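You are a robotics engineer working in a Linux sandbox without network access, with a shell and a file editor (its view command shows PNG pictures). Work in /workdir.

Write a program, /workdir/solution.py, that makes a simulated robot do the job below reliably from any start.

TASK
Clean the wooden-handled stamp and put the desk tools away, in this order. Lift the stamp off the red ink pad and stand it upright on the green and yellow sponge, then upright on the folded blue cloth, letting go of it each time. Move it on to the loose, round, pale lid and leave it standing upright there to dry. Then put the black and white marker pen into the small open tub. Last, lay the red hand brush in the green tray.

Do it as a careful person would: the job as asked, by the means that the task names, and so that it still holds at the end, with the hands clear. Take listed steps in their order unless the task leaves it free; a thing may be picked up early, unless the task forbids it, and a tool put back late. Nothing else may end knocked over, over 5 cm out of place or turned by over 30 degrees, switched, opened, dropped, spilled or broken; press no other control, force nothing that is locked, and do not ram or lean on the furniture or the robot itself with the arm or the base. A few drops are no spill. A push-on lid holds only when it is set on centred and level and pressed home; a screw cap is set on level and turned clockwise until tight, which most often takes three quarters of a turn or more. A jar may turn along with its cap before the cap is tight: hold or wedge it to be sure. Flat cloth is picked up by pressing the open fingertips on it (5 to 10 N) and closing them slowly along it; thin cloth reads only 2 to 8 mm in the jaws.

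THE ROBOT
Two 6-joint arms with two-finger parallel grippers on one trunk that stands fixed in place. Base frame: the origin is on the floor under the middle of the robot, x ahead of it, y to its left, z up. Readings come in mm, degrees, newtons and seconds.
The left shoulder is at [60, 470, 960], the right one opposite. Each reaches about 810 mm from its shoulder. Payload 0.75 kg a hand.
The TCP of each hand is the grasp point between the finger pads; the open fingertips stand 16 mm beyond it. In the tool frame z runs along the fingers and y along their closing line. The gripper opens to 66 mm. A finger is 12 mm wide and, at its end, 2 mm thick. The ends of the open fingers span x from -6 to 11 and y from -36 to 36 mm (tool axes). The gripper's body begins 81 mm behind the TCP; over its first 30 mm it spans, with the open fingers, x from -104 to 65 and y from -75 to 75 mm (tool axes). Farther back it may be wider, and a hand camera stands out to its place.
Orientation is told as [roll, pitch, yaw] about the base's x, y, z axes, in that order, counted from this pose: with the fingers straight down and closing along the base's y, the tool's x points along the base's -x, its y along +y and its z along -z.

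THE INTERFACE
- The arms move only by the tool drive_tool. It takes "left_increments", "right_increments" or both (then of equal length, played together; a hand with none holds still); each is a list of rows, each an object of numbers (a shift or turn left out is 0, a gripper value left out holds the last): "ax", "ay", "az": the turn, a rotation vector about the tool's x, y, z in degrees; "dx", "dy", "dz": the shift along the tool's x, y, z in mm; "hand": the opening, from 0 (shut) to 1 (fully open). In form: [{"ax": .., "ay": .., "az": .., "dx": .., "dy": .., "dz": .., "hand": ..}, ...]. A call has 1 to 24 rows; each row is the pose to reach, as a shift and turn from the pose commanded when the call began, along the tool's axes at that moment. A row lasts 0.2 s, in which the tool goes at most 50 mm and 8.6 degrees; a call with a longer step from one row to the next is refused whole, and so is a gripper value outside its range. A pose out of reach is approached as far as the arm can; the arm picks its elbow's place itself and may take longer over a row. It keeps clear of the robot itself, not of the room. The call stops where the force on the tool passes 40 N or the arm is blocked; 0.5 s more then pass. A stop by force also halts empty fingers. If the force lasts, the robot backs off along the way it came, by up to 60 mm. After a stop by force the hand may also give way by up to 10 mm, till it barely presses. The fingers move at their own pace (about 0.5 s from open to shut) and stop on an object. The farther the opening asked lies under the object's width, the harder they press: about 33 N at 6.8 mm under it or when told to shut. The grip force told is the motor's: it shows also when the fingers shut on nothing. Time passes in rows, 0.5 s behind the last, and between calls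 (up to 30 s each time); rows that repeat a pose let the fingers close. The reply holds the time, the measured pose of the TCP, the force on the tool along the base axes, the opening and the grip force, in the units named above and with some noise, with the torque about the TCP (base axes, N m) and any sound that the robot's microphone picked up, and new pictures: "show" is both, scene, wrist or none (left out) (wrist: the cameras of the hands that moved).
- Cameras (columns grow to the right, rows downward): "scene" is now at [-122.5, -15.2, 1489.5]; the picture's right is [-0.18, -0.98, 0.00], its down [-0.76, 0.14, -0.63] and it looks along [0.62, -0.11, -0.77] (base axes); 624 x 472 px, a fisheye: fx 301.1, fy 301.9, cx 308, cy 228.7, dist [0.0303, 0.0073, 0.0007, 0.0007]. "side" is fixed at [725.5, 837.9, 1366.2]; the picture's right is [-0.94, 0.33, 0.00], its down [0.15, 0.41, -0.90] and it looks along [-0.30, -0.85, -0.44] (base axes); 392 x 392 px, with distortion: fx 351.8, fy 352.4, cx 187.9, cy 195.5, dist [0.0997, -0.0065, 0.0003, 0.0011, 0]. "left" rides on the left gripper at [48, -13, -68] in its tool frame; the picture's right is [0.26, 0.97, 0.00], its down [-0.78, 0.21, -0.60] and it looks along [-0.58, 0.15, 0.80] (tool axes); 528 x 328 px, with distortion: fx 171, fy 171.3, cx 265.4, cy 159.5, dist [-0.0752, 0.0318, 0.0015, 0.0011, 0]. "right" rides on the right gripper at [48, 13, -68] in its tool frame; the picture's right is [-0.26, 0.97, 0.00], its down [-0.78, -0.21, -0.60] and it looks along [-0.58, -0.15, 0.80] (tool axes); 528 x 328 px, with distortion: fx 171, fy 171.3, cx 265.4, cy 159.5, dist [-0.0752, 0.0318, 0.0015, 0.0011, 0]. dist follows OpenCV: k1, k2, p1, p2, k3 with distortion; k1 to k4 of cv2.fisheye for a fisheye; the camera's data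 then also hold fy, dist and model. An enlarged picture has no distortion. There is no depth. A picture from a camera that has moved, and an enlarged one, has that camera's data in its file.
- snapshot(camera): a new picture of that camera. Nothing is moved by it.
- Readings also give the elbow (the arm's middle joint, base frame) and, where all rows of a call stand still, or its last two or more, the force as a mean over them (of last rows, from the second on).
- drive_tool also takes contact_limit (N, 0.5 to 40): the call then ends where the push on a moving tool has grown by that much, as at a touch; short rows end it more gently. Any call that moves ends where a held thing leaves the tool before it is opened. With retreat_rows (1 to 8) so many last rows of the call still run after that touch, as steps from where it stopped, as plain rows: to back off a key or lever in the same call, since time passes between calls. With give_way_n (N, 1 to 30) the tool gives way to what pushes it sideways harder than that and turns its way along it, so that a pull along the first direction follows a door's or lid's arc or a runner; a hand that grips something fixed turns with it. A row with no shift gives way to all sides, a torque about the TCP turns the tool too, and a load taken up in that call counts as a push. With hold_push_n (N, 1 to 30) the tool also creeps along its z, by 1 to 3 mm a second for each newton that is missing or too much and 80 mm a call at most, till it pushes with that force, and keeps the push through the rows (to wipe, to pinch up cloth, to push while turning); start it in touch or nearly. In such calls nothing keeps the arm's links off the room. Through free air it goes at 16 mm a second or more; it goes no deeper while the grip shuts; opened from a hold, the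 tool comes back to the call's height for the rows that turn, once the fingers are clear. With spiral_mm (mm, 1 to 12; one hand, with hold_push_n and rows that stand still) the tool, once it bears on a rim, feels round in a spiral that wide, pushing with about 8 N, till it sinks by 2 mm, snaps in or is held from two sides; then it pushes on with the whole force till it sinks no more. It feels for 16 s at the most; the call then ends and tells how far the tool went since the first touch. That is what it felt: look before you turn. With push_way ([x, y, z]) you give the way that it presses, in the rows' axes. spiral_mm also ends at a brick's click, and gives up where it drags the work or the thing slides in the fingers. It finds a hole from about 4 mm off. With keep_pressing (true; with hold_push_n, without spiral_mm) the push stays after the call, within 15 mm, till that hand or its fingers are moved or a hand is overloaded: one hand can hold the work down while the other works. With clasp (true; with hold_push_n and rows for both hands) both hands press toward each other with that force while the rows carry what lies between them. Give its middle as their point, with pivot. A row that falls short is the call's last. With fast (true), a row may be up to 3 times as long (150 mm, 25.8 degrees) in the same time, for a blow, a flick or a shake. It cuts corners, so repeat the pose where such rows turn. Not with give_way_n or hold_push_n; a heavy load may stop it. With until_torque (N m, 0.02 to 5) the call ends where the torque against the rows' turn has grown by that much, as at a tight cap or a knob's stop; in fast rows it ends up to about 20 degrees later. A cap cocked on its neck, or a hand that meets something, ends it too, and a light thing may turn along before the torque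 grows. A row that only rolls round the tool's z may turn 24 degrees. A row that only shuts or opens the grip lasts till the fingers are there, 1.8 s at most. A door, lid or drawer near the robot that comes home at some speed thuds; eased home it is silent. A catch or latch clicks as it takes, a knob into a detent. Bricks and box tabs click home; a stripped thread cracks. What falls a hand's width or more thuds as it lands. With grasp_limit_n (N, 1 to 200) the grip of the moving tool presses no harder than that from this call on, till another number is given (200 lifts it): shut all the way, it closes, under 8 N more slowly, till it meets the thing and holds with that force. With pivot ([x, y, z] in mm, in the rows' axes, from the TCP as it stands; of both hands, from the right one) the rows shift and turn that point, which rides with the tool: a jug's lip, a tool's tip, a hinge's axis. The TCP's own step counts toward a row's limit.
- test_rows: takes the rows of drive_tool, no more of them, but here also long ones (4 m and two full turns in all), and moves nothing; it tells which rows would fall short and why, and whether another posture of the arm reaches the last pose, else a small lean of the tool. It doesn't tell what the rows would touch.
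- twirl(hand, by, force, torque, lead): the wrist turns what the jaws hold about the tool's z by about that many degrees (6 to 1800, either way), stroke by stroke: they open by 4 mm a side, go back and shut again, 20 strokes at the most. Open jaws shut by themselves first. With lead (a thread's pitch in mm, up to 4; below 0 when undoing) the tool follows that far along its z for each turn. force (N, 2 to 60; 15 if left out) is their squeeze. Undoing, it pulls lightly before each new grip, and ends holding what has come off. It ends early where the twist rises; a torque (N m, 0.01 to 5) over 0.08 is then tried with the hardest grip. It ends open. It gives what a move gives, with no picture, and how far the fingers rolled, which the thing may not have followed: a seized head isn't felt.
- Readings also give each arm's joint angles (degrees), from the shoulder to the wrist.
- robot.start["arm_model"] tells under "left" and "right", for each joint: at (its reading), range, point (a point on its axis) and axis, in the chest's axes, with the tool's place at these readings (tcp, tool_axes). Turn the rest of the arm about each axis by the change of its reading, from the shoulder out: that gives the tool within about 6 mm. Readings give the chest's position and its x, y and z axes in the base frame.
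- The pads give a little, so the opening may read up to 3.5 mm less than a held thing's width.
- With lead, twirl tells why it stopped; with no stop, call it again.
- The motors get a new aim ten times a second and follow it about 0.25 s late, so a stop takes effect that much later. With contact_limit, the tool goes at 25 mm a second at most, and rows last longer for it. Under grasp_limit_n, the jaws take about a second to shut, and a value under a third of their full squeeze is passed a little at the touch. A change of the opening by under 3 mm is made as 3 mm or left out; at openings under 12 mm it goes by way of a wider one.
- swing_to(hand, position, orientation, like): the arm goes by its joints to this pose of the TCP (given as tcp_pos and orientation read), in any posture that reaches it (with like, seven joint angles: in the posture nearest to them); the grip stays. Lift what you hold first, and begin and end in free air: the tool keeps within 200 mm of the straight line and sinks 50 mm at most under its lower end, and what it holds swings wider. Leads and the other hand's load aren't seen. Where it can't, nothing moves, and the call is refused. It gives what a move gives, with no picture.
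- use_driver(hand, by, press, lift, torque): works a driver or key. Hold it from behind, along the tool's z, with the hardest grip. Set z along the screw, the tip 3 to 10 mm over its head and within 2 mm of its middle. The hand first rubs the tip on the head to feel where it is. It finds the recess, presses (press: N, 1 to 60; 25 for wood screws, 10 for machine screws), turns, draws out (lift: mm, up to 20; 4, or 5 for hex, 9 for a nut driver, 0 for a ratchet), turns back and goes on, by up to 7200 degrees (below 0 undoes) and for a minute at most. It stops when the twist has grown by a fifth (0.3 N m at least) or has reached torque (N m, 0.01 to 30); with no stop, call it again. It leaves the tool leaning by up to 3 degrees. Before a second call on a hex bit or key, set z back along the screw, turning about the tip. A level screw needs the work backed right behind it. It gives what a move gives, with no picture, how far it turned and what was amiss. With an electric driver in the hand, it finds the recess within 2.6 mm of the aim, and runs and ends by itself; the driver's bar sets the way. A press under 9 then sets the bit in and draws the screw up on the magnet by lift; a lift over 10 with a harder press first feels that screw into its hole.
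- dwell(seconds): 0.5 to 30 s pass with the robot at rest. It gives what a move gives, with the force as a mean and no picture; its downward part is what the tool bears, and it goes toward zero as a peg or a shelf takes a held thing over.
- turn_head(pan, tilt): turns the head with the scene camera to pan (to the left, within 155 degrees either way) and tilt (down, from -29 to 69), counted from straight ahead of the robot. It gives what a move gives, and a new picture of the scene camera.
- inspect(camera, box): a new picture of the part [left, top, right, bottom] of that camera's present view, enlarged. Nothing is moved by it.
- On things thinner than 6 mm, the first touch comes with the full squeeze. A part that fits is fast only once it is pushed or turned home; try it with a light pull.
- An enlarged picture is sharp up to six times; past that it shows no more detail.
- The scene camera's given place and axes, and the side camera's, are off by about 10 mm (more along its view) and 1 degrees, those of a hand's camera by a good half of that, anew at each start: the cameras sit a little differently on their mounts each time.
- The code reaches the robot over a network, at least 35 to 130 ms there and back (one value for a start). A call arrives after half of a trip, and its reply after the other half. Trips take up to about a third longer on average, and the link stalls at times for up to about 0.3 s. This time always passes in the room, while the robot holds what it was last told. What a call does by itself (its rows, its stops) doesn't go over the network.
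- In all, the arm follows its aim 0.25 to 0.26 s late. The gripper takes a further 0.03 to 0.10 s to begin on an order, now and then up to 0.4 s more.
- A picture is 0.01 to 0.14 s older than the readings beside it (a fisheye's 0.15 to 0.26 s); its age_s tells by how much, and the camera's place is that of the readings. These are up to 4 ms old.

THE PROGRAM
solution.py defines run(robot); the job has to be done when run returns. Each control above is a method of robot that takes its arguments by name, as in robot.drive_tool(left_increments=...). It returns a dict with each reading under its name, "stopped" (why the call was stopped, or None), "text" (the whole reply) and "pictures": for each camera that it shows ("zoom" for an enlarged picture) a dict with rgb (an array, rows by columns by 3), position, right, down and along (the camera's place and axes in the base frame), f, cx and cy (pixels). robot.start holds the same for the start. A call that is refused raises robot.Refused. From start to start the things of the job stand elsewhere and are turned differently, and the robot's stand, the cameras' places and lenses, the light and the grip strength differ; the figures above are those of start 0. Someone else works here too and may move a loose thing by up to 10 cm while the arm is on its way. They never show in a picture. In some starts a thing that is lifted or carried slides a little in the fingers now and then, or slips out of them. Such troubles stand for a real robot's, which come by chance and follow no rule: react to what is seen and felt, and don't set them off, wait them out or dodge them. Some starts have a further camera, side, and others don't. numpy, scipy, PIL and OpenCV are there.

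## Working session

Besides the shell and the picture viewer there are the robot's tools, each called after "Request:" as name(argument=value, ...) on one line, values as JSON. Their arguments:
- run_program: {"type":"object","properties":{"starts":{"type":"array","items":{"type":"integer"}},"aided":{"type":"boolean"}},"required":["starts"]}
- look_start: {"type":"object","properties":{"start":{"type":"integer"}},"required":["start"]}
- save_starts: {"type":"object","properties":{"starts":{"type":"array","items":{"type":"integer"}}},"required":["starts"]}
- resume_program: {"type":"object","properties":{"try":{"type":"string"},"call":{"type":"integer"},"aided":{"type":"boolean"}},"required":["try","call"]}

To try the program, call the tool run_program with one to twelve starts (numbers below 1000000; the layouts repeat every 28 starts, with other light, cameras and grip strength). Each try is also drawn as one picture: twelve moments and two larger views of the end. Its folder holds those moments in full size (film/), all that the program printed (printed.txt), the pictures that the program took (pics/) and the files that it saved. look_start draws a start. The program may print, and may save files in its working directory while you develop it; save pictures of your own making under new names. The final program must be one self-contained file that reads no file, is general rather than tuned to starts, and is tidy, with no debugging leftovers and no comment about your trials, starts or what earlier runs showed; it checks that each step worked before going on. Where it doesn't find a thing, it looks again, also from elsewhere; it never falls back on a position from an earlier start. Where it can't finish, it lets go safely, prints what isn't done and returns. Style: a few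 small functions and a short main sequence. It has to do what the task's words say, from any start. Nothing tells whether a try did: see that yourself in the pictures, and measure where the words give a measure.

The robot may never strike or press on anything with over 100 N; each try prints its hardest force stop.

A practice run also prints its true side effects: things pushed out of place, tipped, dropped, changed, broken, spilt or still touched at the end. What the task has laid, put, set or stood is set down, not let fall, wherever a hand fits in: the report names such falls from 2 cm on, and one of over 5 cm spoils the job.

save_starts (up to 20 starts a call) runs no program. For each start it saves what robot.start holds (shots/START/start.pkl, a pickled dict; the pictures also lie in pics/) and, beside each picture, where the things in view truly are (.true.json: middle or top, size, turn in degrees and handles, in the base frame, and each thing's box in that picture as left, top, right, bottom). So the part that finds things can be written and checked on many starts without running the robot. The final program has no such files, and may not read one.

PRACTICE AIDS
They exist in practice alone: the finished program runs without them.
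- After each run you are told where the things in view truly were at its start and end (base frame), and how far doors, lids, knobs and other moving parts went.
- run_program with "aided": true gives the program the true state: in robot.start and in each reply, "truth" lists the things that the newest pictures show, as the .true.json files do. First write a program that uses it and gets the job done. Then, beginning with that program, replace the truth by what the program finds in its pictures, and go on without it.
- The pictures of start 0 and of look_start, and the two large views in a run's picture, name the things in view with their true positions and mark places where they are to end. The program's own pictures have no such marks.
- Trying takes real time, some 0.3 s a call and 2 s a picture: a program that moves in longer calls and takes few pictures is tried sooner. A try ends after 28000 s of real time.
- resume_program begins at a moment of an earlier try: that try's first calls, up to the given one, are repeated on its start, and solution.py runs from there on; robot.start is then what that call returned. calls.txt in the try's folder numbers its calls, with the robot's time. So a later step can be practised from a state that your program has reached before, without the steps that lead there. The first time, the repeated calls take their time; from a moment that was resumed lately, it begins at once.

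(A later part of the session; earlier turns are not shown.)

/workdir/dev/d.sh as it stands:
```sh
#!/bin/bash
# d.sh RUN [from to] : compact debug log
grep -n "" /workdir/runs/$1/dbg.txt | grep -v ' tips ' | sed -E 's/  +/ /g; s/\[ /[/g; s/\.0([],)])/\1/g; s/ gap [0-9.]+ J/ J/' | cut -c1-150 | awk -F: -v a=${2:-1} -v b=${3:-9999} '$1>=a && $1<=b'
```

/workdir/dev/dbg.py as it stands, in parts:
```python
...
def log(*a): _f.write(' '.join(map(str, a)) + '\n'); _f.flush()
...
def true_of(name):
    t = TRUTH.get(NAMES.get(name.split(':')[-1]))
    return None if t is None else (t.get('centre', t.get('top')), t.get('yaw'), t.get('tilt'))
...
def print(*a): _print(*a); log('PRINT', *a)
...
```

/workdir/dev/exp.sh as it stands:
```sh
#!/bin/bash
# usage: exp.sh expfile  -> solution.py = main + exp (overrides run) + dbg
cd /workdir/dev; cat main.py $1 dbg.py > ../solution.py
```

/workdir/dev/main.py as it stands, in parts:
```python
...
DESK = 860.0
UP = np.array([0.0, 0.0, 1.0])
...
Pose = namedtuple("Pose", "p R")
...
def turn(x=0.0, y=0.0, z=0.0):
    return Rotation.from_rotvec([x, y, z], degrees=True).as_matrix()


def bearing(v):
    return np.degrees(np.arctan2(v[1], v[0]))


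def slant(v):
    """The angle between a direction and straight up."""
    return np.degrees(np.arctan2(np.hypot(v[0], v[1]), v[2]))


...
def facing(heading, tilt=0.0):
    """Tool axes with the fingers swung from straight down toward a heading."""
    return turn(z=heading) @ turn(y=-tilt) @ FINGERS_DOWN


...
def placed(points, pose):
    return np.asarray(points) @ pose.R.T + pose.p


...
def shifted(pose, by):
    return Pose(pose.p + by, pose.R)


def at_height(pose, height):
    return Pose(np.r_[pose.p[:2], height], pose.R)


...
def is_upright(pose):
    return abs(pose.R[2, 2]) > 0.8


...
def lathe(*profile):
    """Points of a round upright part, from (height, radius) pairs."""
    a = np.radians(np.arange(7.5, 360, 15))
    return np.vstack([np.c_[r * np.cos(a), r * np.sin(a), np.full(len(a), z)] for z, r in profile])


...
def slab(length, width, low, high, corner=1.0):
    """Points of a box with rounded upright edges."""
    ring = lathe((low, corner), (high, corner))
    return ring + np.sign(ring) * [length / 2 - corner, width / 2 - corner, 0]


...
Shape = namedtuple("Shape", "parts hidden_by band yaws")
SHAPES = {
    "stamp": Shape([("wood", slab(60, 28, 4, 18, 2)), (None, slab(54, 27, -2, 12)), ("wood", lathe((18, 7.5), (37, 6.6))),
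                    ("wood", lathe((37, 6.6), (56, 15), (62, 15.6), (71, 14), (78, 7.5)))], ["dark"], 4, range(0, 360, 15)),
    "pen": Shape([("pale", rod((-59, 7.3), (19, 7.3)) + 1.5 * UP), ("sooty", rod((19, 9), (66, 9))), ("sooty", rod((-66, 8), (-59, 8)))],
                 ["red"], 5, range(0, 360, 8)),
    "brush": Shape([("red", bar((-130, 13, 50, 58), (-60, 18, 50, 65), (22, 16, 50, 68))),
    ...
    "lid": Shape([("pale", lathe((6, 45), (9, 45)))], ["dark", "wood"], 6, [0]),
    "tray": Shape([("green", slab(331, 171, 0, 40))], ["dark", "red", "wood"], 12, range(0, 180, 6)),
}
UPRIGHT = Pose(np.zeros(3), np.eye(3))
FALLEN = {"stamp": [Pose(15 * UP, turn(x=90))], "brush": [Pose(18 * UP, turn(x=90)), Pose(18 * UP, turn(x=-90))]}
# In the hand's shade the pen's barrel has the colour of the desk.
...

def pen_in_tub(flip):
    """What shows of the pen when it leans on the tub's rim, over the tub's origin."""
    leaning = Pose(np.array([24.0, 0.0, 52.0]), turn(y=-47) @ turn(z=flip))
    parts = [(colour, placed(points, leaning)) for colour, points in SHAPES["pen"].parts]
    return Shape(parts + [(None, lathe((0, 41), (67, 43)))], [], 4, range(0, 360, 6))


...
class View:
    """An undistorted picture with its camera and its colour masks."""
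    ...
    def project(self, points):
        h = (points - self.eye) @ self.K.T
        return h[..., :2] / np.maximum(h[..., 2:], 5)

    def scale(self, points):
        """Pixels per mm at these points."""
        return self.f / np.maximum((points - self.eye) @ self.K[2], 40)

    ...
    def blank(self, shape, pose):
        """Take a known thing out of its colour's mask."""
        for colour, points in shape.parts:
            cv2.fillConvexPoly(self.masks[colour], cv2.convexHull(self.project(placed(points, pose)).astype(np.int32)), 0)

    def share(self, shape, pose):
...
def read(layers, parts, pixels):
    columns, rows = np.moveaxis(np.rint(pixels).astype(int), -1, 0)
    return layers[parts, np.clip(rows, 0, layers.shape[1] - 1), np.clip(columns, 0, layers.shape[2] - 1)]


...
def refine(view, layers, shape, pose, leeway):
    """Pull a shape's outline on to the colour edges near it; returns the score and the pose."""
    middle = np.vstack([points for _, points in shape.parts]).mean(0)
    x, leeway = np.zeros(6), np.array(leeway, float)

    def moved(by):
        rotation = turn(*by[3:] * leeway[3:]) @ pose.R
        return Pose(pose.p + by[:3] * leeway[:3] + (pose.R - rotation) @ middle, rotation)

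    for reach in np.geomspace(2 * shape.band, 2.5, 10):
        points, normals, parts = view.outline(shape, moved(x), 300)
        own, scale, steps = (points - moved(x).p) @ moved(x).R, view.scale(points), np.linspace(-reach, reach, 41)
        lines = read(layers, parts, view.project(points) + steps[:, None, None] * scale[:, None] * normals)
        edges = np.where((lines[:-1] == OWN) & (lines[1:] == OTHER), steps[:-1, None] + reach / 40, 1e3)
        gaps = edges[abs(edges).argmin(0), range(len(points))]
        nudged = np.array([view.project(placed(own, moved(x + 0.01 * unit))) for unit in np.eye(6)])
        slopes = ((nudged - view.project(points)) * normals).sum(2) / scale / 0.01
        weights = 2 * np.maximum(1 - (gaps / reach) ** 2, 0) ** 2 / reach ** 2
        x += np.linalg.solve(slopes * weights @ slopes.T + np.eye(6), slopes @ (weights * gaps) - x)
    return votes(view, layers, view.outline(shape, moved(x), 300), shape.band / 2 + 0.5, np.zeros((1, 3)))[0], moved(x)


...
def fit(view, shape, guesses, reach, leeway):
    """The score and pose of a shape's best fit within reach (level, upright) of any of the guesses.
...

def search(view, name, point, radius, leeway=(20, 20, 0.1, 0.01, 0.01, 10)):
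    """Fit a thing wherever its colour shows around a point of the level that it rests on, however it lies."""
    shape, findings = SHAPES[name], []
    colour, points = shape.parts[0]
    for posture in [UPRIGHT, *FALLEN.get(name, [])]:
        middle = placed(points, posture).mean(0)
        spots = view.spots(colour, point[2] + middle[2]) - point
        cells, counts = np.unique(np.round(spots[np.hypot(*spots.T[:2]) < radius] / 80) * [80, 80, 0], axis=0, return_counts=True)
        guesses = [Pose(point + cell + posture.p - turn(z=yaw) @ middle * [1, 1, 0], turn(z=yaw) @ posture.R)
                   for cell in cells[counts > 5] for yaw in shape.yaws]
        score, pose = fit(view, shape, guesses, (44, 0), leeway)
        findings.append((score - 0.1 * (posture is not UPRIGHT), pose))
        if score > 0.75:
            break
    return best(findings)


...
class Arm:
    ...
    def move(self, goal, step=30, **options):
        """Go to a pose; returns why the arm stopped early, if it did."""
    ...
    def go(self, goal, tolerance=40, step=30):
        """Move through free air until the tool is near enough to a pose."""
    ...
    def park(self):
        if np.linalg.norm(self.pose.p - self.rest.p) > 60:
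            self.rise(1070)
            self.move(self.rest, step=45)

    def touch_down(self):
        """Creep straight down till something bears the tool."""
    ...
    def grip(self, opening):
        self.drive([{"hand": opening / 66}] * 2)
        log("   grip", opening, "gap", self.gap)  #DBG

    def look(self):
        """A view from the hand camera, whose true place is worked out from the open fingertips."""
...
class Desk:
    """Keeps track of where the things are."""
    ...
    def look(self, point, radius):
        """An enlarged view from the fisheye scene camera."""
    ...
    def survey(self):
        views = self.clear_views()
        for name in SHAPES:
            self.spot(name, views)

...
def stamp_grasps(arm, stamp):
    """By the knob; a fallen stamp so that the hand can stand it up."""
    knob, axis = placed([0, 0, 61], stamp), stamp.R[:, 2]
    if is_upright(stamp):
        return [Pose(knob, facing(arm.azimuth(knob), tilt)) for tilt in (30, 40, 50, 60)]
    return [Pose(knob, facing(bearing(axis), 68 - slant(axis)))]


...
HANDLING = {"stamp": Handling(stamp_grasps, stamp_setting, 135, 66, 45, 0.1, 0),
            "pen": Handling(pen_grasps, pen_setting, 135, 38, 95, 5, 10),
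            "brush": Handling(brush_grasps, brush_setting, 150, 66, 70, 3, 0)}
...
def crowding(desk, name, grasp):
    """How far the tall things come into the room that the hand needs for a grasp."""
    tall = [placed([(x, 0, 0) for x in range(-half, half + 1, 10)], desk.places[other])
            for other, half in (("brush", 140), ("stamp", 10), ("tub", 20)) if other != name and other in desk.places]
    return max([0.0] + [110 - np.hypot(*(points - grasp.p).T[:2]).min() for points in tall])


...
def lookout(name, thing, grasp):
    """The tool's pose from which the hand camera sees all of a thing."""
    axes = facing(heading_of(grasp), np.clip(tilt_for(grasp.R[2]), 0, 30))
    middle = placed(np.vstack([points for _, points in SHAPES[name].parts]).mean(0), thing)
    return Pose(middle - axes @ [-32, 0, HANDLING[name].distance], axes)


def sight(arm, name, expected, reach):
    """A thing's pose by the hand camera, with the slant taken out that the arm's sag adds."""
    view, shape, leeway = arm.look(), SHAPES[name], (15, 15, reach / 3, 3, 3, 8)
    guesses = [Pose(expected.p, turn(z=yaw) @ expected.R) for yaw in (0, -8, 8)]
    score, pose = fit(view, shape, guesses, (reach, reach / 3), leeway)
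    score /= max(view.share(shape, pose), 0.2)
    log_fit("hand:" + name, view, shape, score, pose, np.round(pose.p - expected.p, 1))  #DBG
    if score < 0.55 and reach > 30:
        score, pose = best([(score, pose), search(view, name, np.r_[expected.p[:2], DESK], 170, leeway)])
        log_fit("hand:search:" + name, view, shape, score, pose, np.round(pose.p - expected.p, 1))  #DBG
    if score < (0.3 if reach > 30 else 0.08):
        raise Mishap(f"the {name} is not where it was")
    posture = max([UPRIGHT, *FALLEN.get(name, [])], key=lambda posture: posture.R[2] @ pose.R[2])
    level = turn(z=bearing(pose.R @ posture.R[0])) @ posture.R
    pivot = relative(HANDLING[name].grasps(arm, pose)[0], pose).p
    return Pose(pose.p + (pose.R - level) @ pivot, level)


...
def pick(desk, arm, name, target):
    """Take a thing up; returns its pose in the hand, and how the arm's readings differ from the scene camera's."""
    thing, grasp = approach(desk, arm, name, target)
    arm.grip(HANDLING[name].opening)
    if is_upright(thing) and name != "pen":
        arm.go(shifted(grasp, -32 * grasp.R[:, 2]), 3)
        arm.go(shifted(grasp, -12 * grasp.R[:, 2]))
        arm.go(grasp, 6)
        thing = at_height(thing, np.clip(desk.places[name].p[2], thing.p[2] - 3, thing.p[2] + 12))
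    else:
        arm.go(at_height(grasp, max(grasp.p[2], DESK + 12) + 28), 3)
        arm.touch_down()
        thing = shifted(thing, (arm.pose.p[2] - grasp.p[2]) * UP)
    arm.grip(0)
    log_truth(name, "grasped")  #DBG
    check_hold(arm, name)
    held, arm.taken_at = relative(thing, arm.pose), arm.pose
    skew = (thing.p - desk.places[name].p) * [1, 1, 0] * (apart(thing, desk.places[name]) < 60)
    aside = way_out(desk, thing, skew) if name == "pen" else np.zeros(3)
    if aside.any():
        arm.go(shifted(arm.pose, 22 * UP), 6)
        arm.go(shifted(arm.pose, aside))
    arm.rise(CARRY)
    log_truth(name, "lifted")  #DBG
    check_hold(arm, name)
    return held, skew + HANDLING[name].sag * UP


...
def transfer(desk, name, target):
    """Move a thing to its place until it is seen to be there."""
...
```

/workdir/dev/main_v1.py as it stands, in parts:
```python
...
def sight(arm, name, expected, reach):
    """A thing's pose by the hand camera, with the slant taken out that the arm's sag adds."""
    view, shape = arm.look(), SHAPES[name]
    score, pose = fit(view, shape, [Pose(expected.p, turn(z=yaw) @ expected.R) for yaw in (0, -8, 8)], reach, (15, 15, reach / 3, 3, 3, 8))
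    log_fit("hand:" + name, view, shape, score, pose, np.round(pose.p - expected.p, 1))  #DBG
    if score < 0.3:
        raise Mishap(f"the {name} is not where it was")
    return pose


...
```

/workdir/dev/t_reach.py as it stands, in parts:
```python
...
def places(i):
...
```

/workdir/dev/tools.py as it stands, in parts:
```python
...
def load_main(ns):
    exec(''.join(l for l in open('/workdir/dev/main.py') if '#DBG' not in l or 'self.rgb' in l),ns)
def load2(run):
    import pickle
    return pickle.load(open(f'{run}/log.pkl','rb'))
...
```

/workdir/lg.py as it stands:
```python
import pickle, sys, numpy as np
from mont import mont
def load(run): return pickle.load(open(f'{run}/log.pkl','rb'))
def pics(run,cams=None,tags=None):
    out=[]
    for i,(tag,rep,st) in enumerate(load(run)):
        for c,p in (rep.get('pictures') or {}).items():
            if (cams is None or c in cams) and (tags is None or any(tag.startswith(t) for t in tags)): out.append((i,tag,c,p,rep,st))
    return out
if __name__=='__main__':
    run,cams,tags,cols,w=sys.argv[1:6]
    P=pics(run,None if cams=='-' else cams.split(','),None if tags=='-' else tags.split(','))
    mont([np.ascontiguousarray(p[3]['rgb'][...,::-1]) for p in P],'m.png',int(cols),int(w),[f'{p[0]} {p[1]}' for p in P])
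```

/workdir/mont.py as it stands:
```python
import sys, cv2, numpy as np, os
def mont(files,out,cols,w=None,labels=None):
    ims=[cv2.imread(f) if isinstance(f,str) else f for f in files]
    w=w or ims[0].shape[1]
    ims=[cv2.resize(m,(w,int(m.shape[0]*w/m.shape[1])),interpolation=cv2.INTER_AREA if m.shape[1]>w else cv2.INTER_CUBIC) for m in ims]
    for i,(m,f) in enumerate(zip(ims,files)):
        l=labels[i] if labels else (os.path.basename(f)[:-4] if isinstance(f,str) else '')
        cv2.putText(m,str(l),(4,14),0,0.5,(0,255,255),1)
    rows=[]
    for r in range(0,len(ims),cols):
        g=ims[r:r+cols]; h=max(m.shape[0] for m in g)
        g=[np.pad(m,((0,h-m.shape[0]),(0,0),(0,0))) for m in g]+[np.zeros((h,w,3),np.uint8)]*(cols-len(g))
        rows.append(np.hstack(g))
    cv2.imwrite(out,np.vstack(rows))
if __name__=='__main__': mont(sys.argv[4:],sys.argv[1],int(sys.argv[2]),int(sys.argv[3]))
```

View /workdir/m.png

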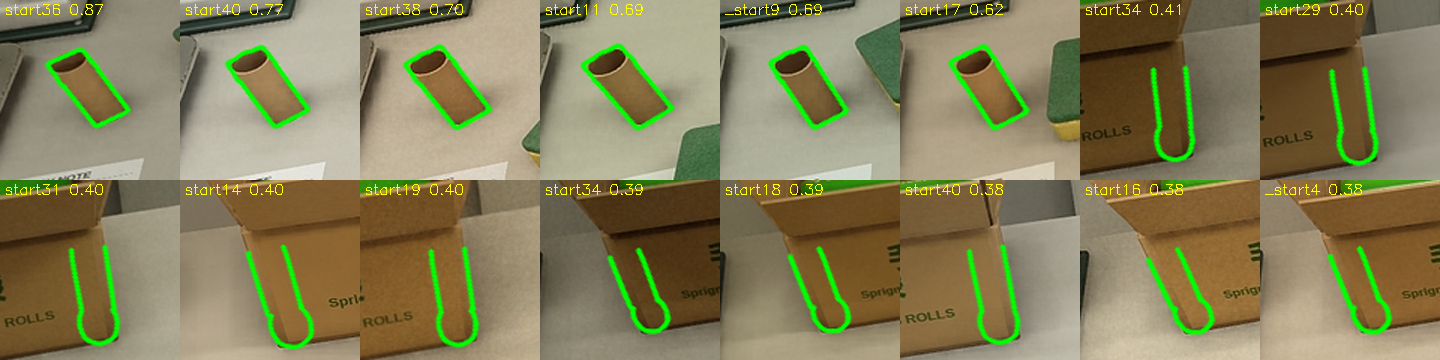

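```bash
cd /workdir && python3 - <<'E'
s=open('dev/main.py').read()
def rep(a,b,n=1):
    global s
    assert s.count(a)==n,(a,s.count(a))
    s=s.replace(a,b)
rep('''    "tray": Shape([("green", slab(331, 171, 0, 40))], ["dark", "red", "wood"], 12, range(0, 180, 6)),
''','''    "tray": Shape([("green", slab(331, 171, 0, 40))], ["dark", "red", "wood"], 12, range(0, 180, 6)),
    "core": Shape([("wood", lathe((0, 15.5), (62, 15.5))), (None, lathe((56, 17), (64, 17)))], ["dark"], 4, [0]),
''')
rep('''FALLEN = {"stamp": [Pose(15 * UP, turn(x=90))], "brush"''','''FALLEN = {"stamp": [Pose(15 * UP, turn(x=90)), Pose(33 * UP, turn(y=107))],
          "brush"''')
rep('''        for colour, points in shape.parts:
            cv2.fillConvexPoly(self.masks[colour], cv2.convexHull(self.project(placed(points, pose)).astype(np.int32)), 0)
''','''        colour, points = shape.parts[0]
        cv2.fillConvexPoly(self.masks[colour], cv2.convexHull(self.project(placed(points, pose)).astype(np.int32)), 0)
''')
rep('''def search(view, name, point, radius, leeway=(20, 20, 0.1, 0.01, 0.01, 10)):
    """Fit a thing wherever its colour shows around a point of the level that it rests on, however it lies."""
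    shape, findings = SHAPES[name], []
    colour, points = shape.parts[0]
    for posture in [UPRIGHT, *FALLEN.get(name, [])]:
        middle = placed(points, posture).mean(0)
        spots = view.spots(colour, point[2] + middle[2]) - point
''','''def leeway_of(pose, level, upright, lean):
    return (level, level, upright, lean, lean, 10) if is_upright(pose) else (level, level, upright, 12, 12, 10)


def search(view, name, point, radius, upright=0.1, lean=0.01):
    """Fit a thing wherever its colour shows around a point of the level that it rests on, however it lies."""
    if name == "stamp":  # the empty label core has the same colour
        score, core = search(view, "core", np.r_[point[:2], DESK], radius + 80, upright, lean)
        if score > 0.7:
            view.blank(SHAPES["core"], core)
    shape, findings = SHAPES[name], []
    for posture in [UPRIGHT, *FALLEN.get(name, [])]:
        middle = placed(middle_of(shape), posture)
        spots = view.spots(shape.parts[0][0], point[2] + middle[2]) - point
''')
rep("score, pose = fit(view, shape, guesses, (44, 0), leeway)","score, pose = fit(view, shape, guesses, (44, 0), leeway_of(posture, 20, upright, lean))")
rep('''    middle = np.vstack([points for _, points in shape.parts]).mean(0)
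    x, leeway = np.zeros(6), np.array(leeway, float)
''','''    middle, x, leeway = middle_of(shape), np.zeros(6), np.array(leeway, float)
''')
rep('''def pen_in_tub(flip):''','''def middle_of(shape):
    return np.vstack([points for _, points in shape.parts]).mean(0)


def pen_in_tub(flip):''')
rep('''    middle = placed(np.vstack([points for _, points in SHAPES[name].parts]).mean(0), thing)
    return Pose(middle - axes @ [-32, 0, HANDLING[name].distance], axes)
''','''    return Pose(placed(middle_of(SHAPES[name]), thing) - axes @ [-32, 0, HANDLING[name].distance], axes)
''')
rep('''    view, shape, leeway = arm.look(), SHAPES[name], (15, 15, reach / 3, 3, 3, 8)
''','''    view, shape = arm.look(), SHAPES[name]
''')
rep("score, pose = fit(view, shape, guesses, (reach, reach / 3), leeway)","score, pose = fit(view, shape, guesses, (reach, reach / 3), leeway_of(expected, 15, reach / 3, 3))")
rep("search(view, name, np.r_[expected.p[:2], DESK], 170, leeway)","search(view, name, np.r_[expected.p[:2], DESK], 170, 20, 3)")
rep('''    posture = max([UPRIGHT, *FALLEN.get(name, [])], key=lambda posture: posture.R[2] @ pose.R[2])
    level = turn(z=bearing(pose.R @ posture.R[0])) @ posture.R
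''','''    level = turn(z=bearing(pose.R[:, 0])) if is_upright(pose) else pose.R
''')
rep("facing(bearing(axis), 68 - slant(axis)))]","facing(bearing(axis), max(68 - slant(axis), -28)))]")
rep('''    if is_upright(thing) and name != "pen":
        arm.go(shifted(grasp, -32 * grasp.R[:, 2]), 3)
        arm.go(shifted(grasp, -12 * grasp.R[:, 2]))
        arm.go(grasp, 6)
        thing = at_height(thing, np.clip(desk.places[name].p[2], thing.p[2] - 3, thing.p[2] + 12))
    else:
        arm.go(at_height(grasp, max(grasp.p[2], DESK + 12) + 28), 3)
        arm.touch_down()
        thing = shifted(thing, (arm.pose.p[2] - grasp.p[2]) * UP)
''','''    grasp = at_height(grasp, max(grasp.p[2], DESK + 16))
    arm.go(shifted(grasp, -30 * grasp.R[:, 2]), 3)
    if name == "pen":
        arm.touch_down()
        thing = at_height(thing, arm.pose.p[2] - 16)
    else:
        arm.go(shifted(grasp, -12 * grasp.R[:, 2]))
        arm.go(grasp, 6)
        thing = at_height(thing, np.clip(desk.places[name].p[2], thing.p[2] - 3, thing.p[2] + 12))
''')
rep('(("brush", 140), ("stamp", 10), ("tub", 20))','(("brush", 140), ("stamp", 10), ("tub", 20), ("core", 0))')
open('dev/main.py','w').write(s)
E
cat > dev/t_fall3.py <<'E'
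from tools import *
import os,time,glob; os.chdir('/workdir'); load_main(globals())
res=[];cs=[];on=[];st=[]
for r in sorted(glob.glob('runs/01[46]_start*')):
    L,F=load2(r); ins=[i for i,l in enumerate(L) if l[0]=='inspect' and l[2]['camera']=='scene'][:2]
    c=np.array([t for t in L[0][1]['truth'] if t['name']=='rubber stamp'][0]['centre'])
    for i,tile in zip(ins,Desk.TILES):
        v=View(L[i][1]['pictures']['zoom'])
        if tile[1]>0: cs.append(round(search(v,'core',tile,460)[0],2)); st.append(round(search(v,'stamp',tile+14*UP,380)[0],2))
        cv2.circle(v.masks['wood'],tuple(v.project(c).astype(int).tolist()),int(v.scale(c)*90),0,-1)
        res.append(round(search(v,'stamp',tile+14*UP,380)[0],2))
    for name,i,eye,parts,score,pose in F:
        if name in('stamp','hand:stamp') and i>9 and (i%2 or name!='stamp'):
            v=View(L[i][1]['pictures']['zoom']); v.eye=eye; p=Pose(*pose); keep=np.zeros_like(v.masks['wood']); cv2.circle(keep,tuple(v.project(placed([0,0,39],p)).astype(int).tolist()),int(v.scale(p.p)*60),1,-1); v.masks['wood']*=keep
            on.append((round(search(v,'core',np.r_[p.p[:2],DESK],200,*((20,3) if name!='stamp' else ()))[0],2),r[-7:],name,i))
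f=lambda a:' '.join(map(str,a))
print('core',f(sorted(cs))); print('stamp',f(sorted(st))); print('false',f(sorted(res)[-8:])); print('core on stamp',[(float(a),*b) for a,*b in sorted(on)[-8:]])
E
python3 dev/t_fall3.py
```

```text
core 0.99 0.99 0.99 0.99 0.99 0.99 0.99 0.99 0.99 0.99 0.99 0.99 0.99 0.99 0.99 0.99 0.99 0.99
stamp 0.65 0.71 0.72 0.78 0.79 0.79 0.79 0.8 0.81 0.87 0.87 0.87 0.88 0.89 0.91 0.91 0.93 0.94
false 0.29 0.29 0.29 0.29 0.3 0.3 0.3 0.31
core on stamp [(0.36, '_start9', 'hand:stamp', 99), (0.38, '_start9', 'hand:stamp', 47), (0.38, 'start36', 'hand:stamp', 85), (0.39, '_start9', 'hand:stamp', 112), (0.41, '_start9', 'hand:stamp', 86), (0.41, 'start36', 'hand:stamp', 52), (0.42, '_start0', 'hand:stamp', 88), (0.43, 'start36', 'hand:stamp', 55)]
```

```bash
cd /workdir && cat > dev/x2.py <<'E'

# experiment: drop things on purpose, once each
_line_up = line_up; DROP = set()
def line_up(desk, arm, name, target, held, skew):
    if name not in DROP:
        DROP.add(name)
        rng = np.random.default_rng(int(abs(desk.robot.start['left_tcp_pos'][1]) * 10) + len(DROP))
        goal = desk.places[target].p; k = rng.uniform(0.0, 0.8)
        arm.move(Pose(arm.pose.p + (goal - arm.pose.p) * [1, 1, 0] * k, arm.pose.R))
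        arm.grip(60); arm.grip(0); desk.robot.dwell(seconds=1); desk.look(goal, 400)
        log('DROPPED', k, true_of(name))
    return _line_up(desk, arm, name, target, held, skew)
def run(robot):
    desk = Desk(robot); desk.survey()
    print(transfer(desk, 'stamp', 'sponge'), transfer(desk, 'brush', 'tray'))
    for arm in desk.arms: arm.park()
E
dev/exp.sh x2.py
```

```text
(no output)
```

Request:
run_program(starts=[20,21,26,41,42,43], aided=true)

```text
start 20: the program ran to its end; ended at 398 s after 243 calls; force stops 9, the hardest at 57 N; side effects: stamp tipped; stamp was dropped, not set down; picture: runs/017_start20/film.png
truly, at the start (base frame, mm): rubber stamp middle [274.0, 116.0, 913.0], turned -90.0 degrees; sponge middle [488.0, 209.0, 876.0]; folded cleaning cloth middle [528.0, -17.0, 870.0], turned 104.0 degrees; lid middle [290.0, -44.0, 865.0], turned -90.0 degrees; marker pen middle [259.0, -182.0, 869.0], turned 12.0 degrees; tub top [470.0, -192.0, 864.0], turned 84.0 degrees; hand brush middle [248.0, -516.0, 899.0], turned 85.0 degrees; display tray top [425.0, -492.0, 864.0], turned -83.0 degrees; small bowl cover tub middle [470.0, -192.0, 894.0], turned 84.0 degrees; delivery note middle [420.0, 316.0, 860.0], turned -90.0 degrees; kitchen scale middle [555.0, 491.0, 869.0], turned 0.0 degrees; empty label core middle [530.0, 296.0, 891.0], turned -90.0 degrees; display tray middle [425.0, -492.0, 880.0], turned -83.0 degrees; ink pad middle [310.0, 116.0, 868.0], turned -90.0 degrees
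truly, at the end (base frame, mm): rubber stamp middle [347.0, 214.0, 876.0], turned 36.0 degrees; sponge middle [488.0, 209.0, 876.0]; folded cleaning cloth middle [528.0, -17.0, 870.0], turned 104.0 degrees; lid middle [290.0, -44.0, 865.0], turned -90.0 degrees; marker pen middle [259.0, -182.0, 869.0], turned 12.0 degrees; tub top [470.0, -192.0, 864.0], turned 84.0 degrees; hand brush middle [429.0, -539.0, 882.0], turned 88.0 degrees; display tray top [428.0, -529.0, 864.0], turned -86.0 degrees; kitchen scale middle [555.0, 491.0, 869.0], turned 0.0 degrees; delivery note middle [420.0, 316.0, 860.0], turned -90.0 degrees; empty label core middle [530.0, 296.0, 891.0], turned -90.0 degrees
truly, parts that move: kitchen scale tare button slides from 0 (shut) to 2 (open) mm: -0 at the start, -0 to -0 on the way, -0 at the end; top bench drawer slides from 0 (shut) to 400 (open) mm: 0 at the start, 0 to 0 on the way, 0 at the end; front carton flap turns from 0 (shut) to 150 (open) degrees: 128 at the start, 128 to 128 on the way, 128 at the end; clear key slides from 0 (shut) to 4 (open) mm: -0 at the start, -0 to -0 on the way, -0 at the end; print key slides from 0 (shut) to 4 (open) mm: -0 at the start, -0 to -0 on the way, -0 at the end; station power switch turns from -12 (shut) to 12 (open) degrees: 12 at the start, 12 to 12 on the way, 12 at the end; left carton flap turns from 0 (shut) to 150 (open) degrees: 108 at the start, 108 to 108 on the way, 108 at the end; right cupboard door turns from 0 (shut) to 105 (open) degrees: 0 at the start, 0 to 0 on the way, 0 at the end
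stamp to sponge: the stamp is not in the hand
stamp to sponge: the stamp is nowhere to be seen
stamp to sponge: the stamp is not where it was
stamp to sponge: the stamp is nowhere to be seen
stamp to sponge: the stamp is nowhere to be seen
stamp to sponge: the stamp is not where it was
stamp to sponge: the stamp is nowhere to be seen
brush to tray: the brush is not in the hand
brush to tray: the brush is not in the hand
brush to tray: the brush is not in the hand
False True

start 21: the program ran to its end; ended at 342 s after 184 calls; force stops 0; side effects: stamp tipped; stamp was dropped, not set down; picture: runs/017_start21/film.png
truly, at the start (base frame, mm): rubber stamp middle [274.0, 67.0, 913.0], turned -90.0 degrees; sponge middle [528.0, 109.0, 876.0]; folded cleaning cloth middle [547.0, -76.0, 870.0], turned -86.0 degrees; lid middle [290.0, -93.0, 865.0], turned -90.0 degrees; marker pen middle [291.0, -234.0, 869.0], turned -18.0 degrees; tub top [417.0, -237.0, 864.0], turned -98.0 degrees; hand brush middle [244.0, -495.0, 899.0], turned -93.0 degrees; display tray top [445.0, -587.0, 864.0], turned -106.0 degrees; kitchen scale middle [555.0, 442.0, 869.0], turned 0.0 degrees; small bowl cover tub middle [417.0, -237.0, 894.0], turned -98.0 degrees; delivery note middle [420.0, 267.0, 860.0], turned -90.0 degrees; kitchen scale tare button middle [610.0, 356.0, 879.0], slid to -0.0 (shut 0.0, open 2.0); empty label core middle [530.0, 247.0, 891.0], turned -90.0 degrees; display tray middle [445.0, -587.0, 880.0], turned -106.0 degrees; print key middle [693.0, 312.0, 901.0], slid to -0.0 (shut 0.0, open 4.0); clear key middle [693.0, 254.0, 901.0], slid to -0.0 (shut 0.0, open 4.0)
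truly, at the end (base frame, mm): rubber stamp middle [445.0, 94.0, 876.0], turned -81.0 degrees; sponge middle [528.0, 109.0, 876.0]; folded cleaning cloth middle [547.0, -76.0, 870.0], turned -86.0 degrees; lid middle [290.0, -93.0, 865.0], turned -90.0 degrees; marker pen middle [291.0, -234.0, 869.0], turned -18.0 degrees; tub top [417.0, -237.0, 864.0], turned -98.0 degrees; hand brush middle [445.0, -571.0, 882.0], turned -111.0 degrees; display tray top [445.0, -587.0, 864.0], turned -106.0 degrees; kitchen scale middle [555.0, 442.0, 869.0], turned 0.0 degrees; delivery note middle [420.0, 267.0, 860.0], turned -90.0 degrees; kitchen scale tare button middle [610.0, 356.0, 879.0], slid to -0.0 (shut 0.0, open 2.0); empty label core middle [530.0, 247.0, 891.0], turned -90.0 degrees
truly, parts that move: kitchen scale tare button slides from 0 (shut) to 2 (open) mm: -0 at the start, -0 to -0 on the way, -0 at the end; print key slides from 0 (shut) to 4 (open) mm: -0 at the start, -0 to -0 on the way, -0 at the end; clear key slides from 0 (shut) to 4 (open) mm: -0 at the start, -0 to -0 on the way, -0 at the end; top bench drawer slides from 0 (shut) to 400 (open) mm: 0 at the start, 0 to 0 on the way, 0 at the end; front carton flap turns from 0 (shut) to 150 (open) degrees: 128 at the start, 128 to 128 on the way, 128 at the end; left carton flap turns from 0 (shut) to 150 (open) degrees: 108 at the start, 108 to 108 on the way, 108 at the end; station power switch turns from -12 (shut) to 12 (open) degrees: 12 at the start, 12 to 12 on the way, 12 at the end; right cupboard door turns from 0 (shut) to 105 (open) degrees: 0 at the start, 0 to 0 on the way, 0 at the end
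stamp to sponge: the stamp is not in the hand
stamp to sponge: the stamp is nowhere to be seen
stamp to sponge: the stamp is nowhere to be seen
stamp to sponge: the stamp is nowhere to be seen
stamp to sponge: the stamp is nowhere to be seen
stamp to sponge: the stamp is nowhere to be seen
stamp to sponge: the stamp is nowhere to be seen
brush to tray: the brush is not in the hand
False True

start 26: the program ran to its end; ended at 508 s after 243 calls; force stops 0; side effects: stamp tipped; brush is still touched; brush/tuft0 is still touched; brush was dropped, not set down; stamp was dropped, not set down; picture: runs/017_start26/film.png
truly, at the start (base frame, mm): rubber stamp middle [274.0, 193.0, 913.0], turned -90.0 degrees; sponge middle [451.0, 262.0, 876.0]; folded cleaning cloth middle [517.0, 55.0, 870.0], turned -99.0 degrees; lid middle [290.0, 33.0, 865.0], turned -90.0 degrees; marker pen middle [250.0, -65.0, 869.0], turned 161.0 degrees; tub top [456.0, -122.0, 864.0], turned 72.0 degrees; hand brush middle [267.0, -320.0, 899.0], turned -89.0 degrees; display tray top [446.0, -392.0, 864.0], turned -105.0 degrees; ink pad middle [310.0, 193.0, 868.0], turned -90.0 degrees; small bowl cover tub middle [456.0, -122.0, 894.0], turned 72.0 degrees; display tray middle [446.0, -392.0, 880.0], turned -105.0 degrees; front carton flap middle [694.0, 55.0, 1007.0], turned to 128.0 degrees (shut 0.0, open 150.0); delivery note middle [420.0, 393.0, 860.0], turned -90.0 degrees
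truly, at the end (base frame, mm): rubber stamp middle [396.0, 237.0, 879.0], turned -88.0 degrees; sponge middle [472.0, 266.0, 876.0]; folded cleaning cloth middle [517.0, 55.0, 870.0], turned -99.0 degrees; lid middle [290.0, 33.0, 865.0], turned -90.0 degrees; marker pen middle [250.0, -65.0, 869.0], turned 161.0 degrees; tub top [456.0, -122.0, 864.0], turned 72.0 degrees; hand brush middle [115.0, -301.0, 871.0], turned -73.0 degrees; display tray top [446.0, -392.0, 864.0], turned -105.0 degrees; delivery note middle [420.0, 393.0, 860.0], turned -90.0 degrees; kitchen scale middle [555.0, 568.0, 869.0], turned 0.0 degrees; empty label core middle [530.0, 373.0, 891.0], turned -90.0 degrees; ink pad middle [309.0, 202.0, 868.0], turned -88.0 degrees
truly, parts that move: front carton flap turns from 0 (shut) to 150 (open) degrees: 128 at the start, 128 to 128 on the way, 128 at the end; kitchen scale tare button slides from 0 (shut) to 2 (open) mm: -0 at the start, -0 to -0 on the way, -0 at the end; top bench drawer slides from 0 (shut) to 400 (open) mm: 0 at the start, 0 to 0 on the way, 0 at the end; clear key slides from 0 (shut) to 4 (open) mm: -0 at the start, -0 to -0 on the way, -0 at the end; print key slides from 0 (shut) to 4 (open) mm: -0 at the start, -0 to -0 on the way, -0 at the end; station power switch turns from -12 (shut) to 12 (open) degrees: 12 at the start, 12 to 12 on the way, 12 at the end; right cupboard door turns from 0 (shut) to 105 (open) degrees: 0 at the start, 0 to 0 on the way, 0 at the end; right carton flap turns from 0 (shut) to 150 (open) degrees: 112 at the start, 112 to 112 on the way, 112 at the end
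stamp to sponge: the stamp is not in the hand
stamp to sponge: the stamp is nowhere to be seen
stamp to sponge: the stamp is nowhere to be seen
stamp to sponge: the stamp is nowhere to be seen
stamp to sponge: the stamp is nowhere to be seen
stamp to sponge: the stamp is nowhere to be seen
stamp to sponge: the stamp is nowhere to be seen
brush to tray: the brush is not in the hand
brush to tray: the brush is nowhere to be seen
brush to tray: the brush is nowhere to be seen
brush to tray: the brush is nowhere to be seen
brush to tray: the brush is not where it was
brush to tray: the brush is nowhere to be seen
False False

start 41: the program ran to its end; ended at 128 s after 99 calls; force stops 0; side effects: brush was dropped, not set down; hand brush was let fall 10 cm into its place; picture: runs/017_start41/film.png
truly, at the start (base frame, mm): rubber stamp middle [274.0, 18.0, 913.0], turned -90.0 degrees; sponge middle [456.0, 88.0, 876.0]; folded cleaning cloth middle [518.0, -79.0, 870.0], turned -90.0 degrees; lid middle [290.0, -142.0, 865.0], turned -90.0 degrees; marker pen middle [239.0, -289.0, 869.0], turned 51.0 degrees; tub top [491.0, -252.0, 864.0], turned 139.0 degrees; hand brush middle [260.0, -550.0, 899.0], turned 73.0 degrees; display tray top [437.0, -531.0, 864.0], turned 95.0 degrees; small bowl cover tub middle [491.0, -252.0, 894.0], turned 139.0 degrees; display tray middle [437.0, -531.0, 880.0], turned 95.0 degrees; kitchen scale middle [555.0, 393.0, 869.0], turned 0.0 degrees; delivery note middle [420.0, 218.0, 860.0], turned -90.0 degrees; ink pad middle [310.0, 18.0, 868.0], turned -90.0 degrees; empty label core middle [530.0, 198.0, 891.0], turned -90.0 degrees
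truly, at the end (base frame, mm): rubber stamp middle [464.0, 91.0, 931.0], turned -63.0 degrees; sponge middle [456.0, 88.0, 876.0]; folded cleaning cloth middle [518.0, -79.0, 870.0], turned -90.0 degrees; lid middle [290.0, -142.0, 865.0], turned -90.0 degrees; marker pen middle [239.0, -289.0, 869.0], turned 51.0 degrees; tub top [491.0, -252.0, 864.0], turned 139.0 degrees; hand brush middle [405.0, -517.0, 882.0], turned 93.0 degrees; display tray top [434.0, -532.0, 864.0], turned 95.0 degrees; kitchen scale middle [555.0, 393.0, 869.0], turned 0.0 degrees
truly, parts that move: top bench drawer slides from 0 (shut) to 400 (open) mm: 0 at the start, 0 to 0 on the way, 0 at the end; kitchen scale tare button slides from 0 (shut) to 2 (open) mm: -0 at the start, -0 to -0 on the way, -0 at the end; front carton flap turns from 0 (shut) to 150 (open) degrees: 128 at the start, 128 to 128 on the way, 128 at the end; clear key slides from 0 (shut) to 4 (open) mm: -0 at the start, -0 to -0 on the way, -0 at the end; left carton flap turns from 0 (shut) to 150 (open) degrees: 108 at the start, 108 to 108 on the way, 108 at the end
stamp to sponge: the stamp is not in the hand
brush to tray: the brush is not in the hand
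True True

start 42: the program ran to its end; ended at 505 s after 275 calls; force stops 2, the hardest at 40 N; side effects: stamp tipped; tray was pushed out of place; stamp was dropped, not set down; picture: runs/017_start42/film.png
truly, at the start (base frame, mm): rubber stamp middle [274.0, 84.0, 913.0], turned -90.0 degrees; sponge middle [547.0, 128.0, 876.0]; folded cleaning cloth middle [460.0, -46.0, 870.0], turned 0.0 degrees; lid middle [290.0, -76.0, 865.0], turned -90.0 degrees; marker pen middle [224.0, -227.0, 869.0], turned 87.0 degrees; tub top [415.0, -211.0, 864.0], turned -97.0 degrees; hand brush middle [255.0, -545.0, 899.0], turned 89.0 degrees; display tray top [443.0, -504.0, 864.0], turned 75.0 degrees; kitchen scale middle [555.0, 459.0, 869.0], turned 0.0 degrees; display tray middle [443.0, -504.0, 880.0], turned 75.0 degrees; small bowl cover tub middle [415.0, -211.0, 894.0], turned -97.0 degrees; delivery note middle [420.0, 284.0, 860.0], turned -90.0 degrees; empty label core middle [530.0, 264.0, 891.0], turned -90.0 degrees; kitchen scale tare button middle [610.0, 373.0, 879.0], slid to -0.0 (shut 0.0, open 2.0); print key middle [693.0, 312.0, 901.0], slid to -0.0 (shut 0.0, open 4.0); clear key middle [693.0, 254.0, 901.0], slid to -0.0 (shut 0.0, open 4.0)
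truly, at the end (base frame, mm): rubber stamp middle [390.0, 92.0, 877.0], turned -93.0 degrees; sponge middle [547.0, 128.0, 876.0]; folded cleaning cloth middle [461.0, -47.0, 870.0], turned -1.0 degrees; lid middle [290.0, -76.0, 865.0], turned -90.0 degrees; marker pen middle [224.0, -227.0, 869.0], turned 87.0 degrees; tub top [415.0, -211.0, 864.0], turned -97.0 degrees; hand brush middle [616.0, -386.0, 923.0], turned 52.0 degrees; display tray top [515.0, -520.0, 864.0], turned 57.0 degrees; kitchen scale middle [555.0, 459.0, 869.0], turned 0.0 degrees; delivery note middle [420.0, 284.0, 860.0], turned -90.0 degrees; empty label core middle [530.0, 264.0, 891.0], turned -90.0 degrees; kitchen scale tare button middle [610.0, 373.0, 879.0], slid to -0.0 (shut 0.0, open 2.0)
truly, parts that move: kitchen scale tare button slides from 0 (shut) to 2 (open) mm: -0 at the start, -0 to -0 on the way, -0 at the end; print key slides from 0 (shut) to 4 (open) mm: -0 at the start, -0 to -0 on the way, -0 at the end; clear key slides from 0 (shut) to 4 (open) mm: -0 at the start, -0 to -0 on the way, -0 at the end; top bench drawer slides from 0 (shut) to 400 (open) mm: 0 at the start, 0 to 0 on the way, 0 at the end; front carton flap turns from 0 (shut) to 150 (open) degrees: 128 at the start, 128 to 128 on the way, 128 at the end; left carton flap turns from 0 (shut) to 150 (open) degrees: 108 at the start, 108 to 108 on the way, 108 at the end; station power switch turns from -12 (shut) to 12 (open) degrees: 12 at the start, 12 to 12 on the way, 12 at the end; right cupboard door turns from 0 (shut) to 105 (open) degrees: 0 at the start, 0 to 0 on the way, 0 at the end
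stamp to sponge: the stamp is not in the hand
stamp to sponge: the stamp is nowhere to be seen
stamp to sponge: the stamp is nowhere to be seen
stamp to sponge: the stamp is nowhere to be seen
stamp to sponge: the stamp is nowhere to be seen
stamp to sponge: the stamp is nowhere to be seen
stamp to sponge: the stamp is nowhere to be seen
brush to tray: the brush is not in the hand
brush to tray: the brush is nowhere to be seen
brush to tray: the brush is nowhere to be seen
brush to tray: the brush is not where it was
brush to tray: the brush is nowhere to be seen
False False

start 43: the program ran to its end; ended at 203 s after 150 calls; force stops 0; side effects: none; picture: runs/017_start43/film.png
truly, at the start (base frame, mm): rubber stamp middle [274.0, 124.0, 913.0], turned -90.0 degrees; sponge middle [517.0, 177.0, 876.0]; folded cleaning cloth middle [460.0, -6.0, 870.0], turned 0.0 degrees; lid middle [290.0, -36.0, 865.0], turned -90.0 degrees; marker pen middle [270.0, -206.0, 869.0], turned -90.0 degrees; tub top [492.0, -232.0, 864.0], turned 103.0 degrees; hand brush middle [280.0, -375.0, 899.0], turned -90.0 degrees; display tray top [436.0, -533.0, 864.0], turned 102.0 degrees; kitchen scale middle [555.0, 499.0, 869.0], turned 0.0 degrees; delivery note middle [420.0, 324.0, 860.0], turned -90.0 degrees; small bowl cover tub middle [492.0, -232.0, 894.0], turned 103.0 degrees; empty label core middle [530.0, 304.0, 891.0], turned -90.0 degrees; print key middle [693.0, 412.0, 901.0], slid to -0.0 (shut 0.0, open 4.0); display tray middle [436.0, -533.0, 880.0], turned 102.0 degrees; clear key middle [693.0, 354.0, 901.0], slid to -0.0 (shut 0.0, open 4.0); station power switch middle [733.0, 381.0, 901.0], turned to 12.0 degrees (shut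 -12.0, open 12.0)
truly, at the end (base frame, mm): rubber stamp middle [508.0, 167.0, 931.0], turned 27.0 degrees; sponge middle [518.0, 178.0, 876.0]; folded cleaning cloth middle [460.0, -6.0, 870.0], turned 0.0 degrees; lid middle [290.0, -36.0, 865.0], turned -90.0 degrees; marker pen middle [270.0, -206.0, 869.0], turned -90.0 degrees; tub top [492.0, -232.0, 864.0], turned 103.0 degrees; hand brush middle [426.0, -521.0, 882.0], turned -82.0 degrees; display tray top [436.0, -533.0, 864.0], turned 102.0 degrees; delivery note middle [420.0, 324.0, 860.0], turned -90.0 degrees; kitchen scale middle [555.0, 499.0, 869.0], turned 0.0 degrees; empty label core middle [530.0, 304.0, 891.0], turned -90.0 degrees
truly, parts that move: print key slides from 0 (shut) to 4 (open) mm: -0 at the start, -0 to -0 on the way, -0 at the end; clear key slides from 0 (shut) to 4 (open) mm: -0 at the start, -0 to -0 on the way, -0 at the end; station power switch turns from -12 (shut) to 12 (open) degrees: 12 at the start, 12 to 12 on the way, 12 at the end; kitchen scale tare button slides from 0 (shut) to 2 (open) mm: -0 at the start, -0 to -0 on the way, -0 at the end; top bench drawer slides from 0 (shut) to 400 (open) mm: 0 at the start, 0 to 0 on the way, 0 at the end; front carton flap turns from 0 (shut) to 150 (open) degrees: 128 at the start, 128 to 128 on the way, 128 at the end; left carton flap turns from 0 (shut) to 150 (open) degrees: 108 at the start, 108 to 108 on the way, 108 at the end; right cupboard door turns from 0 (shut) to 105 (open) degrees: 0 at the start, 0 to 0 on the way, 0 at the end
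stamp to sponge: the stamp is not in the hand
brush to tray: the brush is not in the hand
True True
```

```bash
cd /workdir; for s in 20 21 26 42; do echo "--- $s"; n=$(grep -n 'DROPPED' runs/017_start$s/dbg.txt | head -1 | cut -d: -f1); dev/d.sh 017_start$s $n 999 | grep 'fit#\|PRINT\|==\|STOP\|dz\|truth\|DROP' | grep -v 'sponge [01]\.' | head -7 | cut -c1-120; done; sed -n '/^def leeway_of/,/^# ---.*moving/p' dev/main.py
```

```text
--- 20
39:DROPPED 0.17111710621697648 ([347, 214, 876], 36, 89)
43:PRINT stamp to sponge: the stamp is not in the hand
49: fit#36 stamp 0.42 ([334, 159, 904], -103) ([347, 214, 876], 36, 89)
53: fit#40 stamp 0.27 ([779, 154, 905], -28) ([347, 214, 876], 36, 89)
57: fit#44 stamp 0.29 ([810, -148, 905], -9) ([347, 214, 876], 36, 89)
61: fit#48 stamp 0.00 None ([347, 214, 876], 36, 89)
62:PRINT stamp to sponge: the stamp is nowhere to be seen
--- 21
42:DROPPED 0.4915991587002073 ([445, 94, 876], -81, 89)
46:PRINT stamp to sponge: the stamp is not in the hand
53: fit#41 stamp 0.28 ([768, -218, 902], -24) ([445, 94, 876], -81, 89)
57: fit#44 stamp 0.08 ([810, 122, 910], -159) ([445, 94, 876], -81, 89)
61: fit#48 stamp 0.19 ([734, 12, 894], 138) ([445, 94, 876], -81, 89)
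65: fit#52 stamp 0.25 ([286, -872, 874], 102) ([445, 94, 876], -81, 89)
66:PRINT stamp to sponge: the stamp is nowhere to be seen
--- 26
40:DROPPED 0.22634674555081286 ([396, 237, 879], -88, 97)
44:PRINT stamp to sponge: the stamp is not in the hand
50: fit#37 stamp 0.29 ([743, 209, 904], 21) ([396, 237, 879], -88, 97)
54: fit#41 stamp 0.26 ([802, 215, 902], 3) ([396, 237, 879], -88, 97)
58: fit#45 stamp 0.24 ([813, -109, 905], 26) ([396, 237, 879], -88, 97)
62: fit#49 stamp 0.24 ([265, -886, 874], 95) ([396, 237, 879], -88, 97)
63:PRINT stamp to sponge: the stamp is nowhere to be seen
--- 42
42:DROPPED 0.16149374790616094 ([390, 92, 877], -93, 94)
48:PRINT stamp to sponge: the stamp is not in the hand
54: fit#41 stamp 0.30 ([753, 112, 904], 12) ([390, 92, 877], -93, 94)
58: fit#45 stamp 0.33 ([353, 115, 904], 168) ([390, 92, 877], -93, 94)
62: fit#49 stamp 0.19 ([338, 77, 895], 94) ([390, 92, 877], -93, 94)
66: fit#53 stamp 0.13 ([290, -899, 874], 122) ([390, 92, 877], -93, 94)
67:PRINT stamp to sponge: the stamp is nowhere to be seen
def leeway_of(pose, level, upright, lean):
    return (level, level, upright, lean, lean, 10) if is_upright(pose) else (level, level, upright, 12, 12, 10)


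def search(view, name, point, radius, upright=0.1, lean=0.01):
    """Fit a thing wherever its colour shows around a point of the level that it rests on, however it lies."""
    if name == "stamp":  # the empty label core has the same colour
        score, core = search(view, "core", np.r_[point[:2], DESK], radius + 80, upright, lean)
        if score > 0.7:
            view.blank(SHAPES["core"], core)
    shape, findings = SHAPES[name], []
    for posture in [UPRIGHT, *FALLEN.get(name, [])]:
        middle = placed(middle_of(shape), posture)
        spots = view.spots(shape.parts[0][0], point[2] + middle[2]) - point
        cells, counts = np.unique(np.round(spots[np.hypot(*spots.T[:2]) < radius] / 80) * [80, 80, 0], axis=0, return_counts=True)
        guesses = [Pose(point + cell + posture.p - turn(z=yaw) @ middle * [1, 1, 0], turn(z=yaw) @ posture.R)
                   for cell in cells[counts > 5] for yaw in shape.yaws]
        score, pose = fit(view, shape, guesses, (44, 0), leeway_of(posture, 20, upright, lean))
        findings.append((score - 0.1 * (posture is not UPRIGHT), pose))
        if score > 0.75:
            break
    return best(findings)


# ---------------------------------------------------------------- moving
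```

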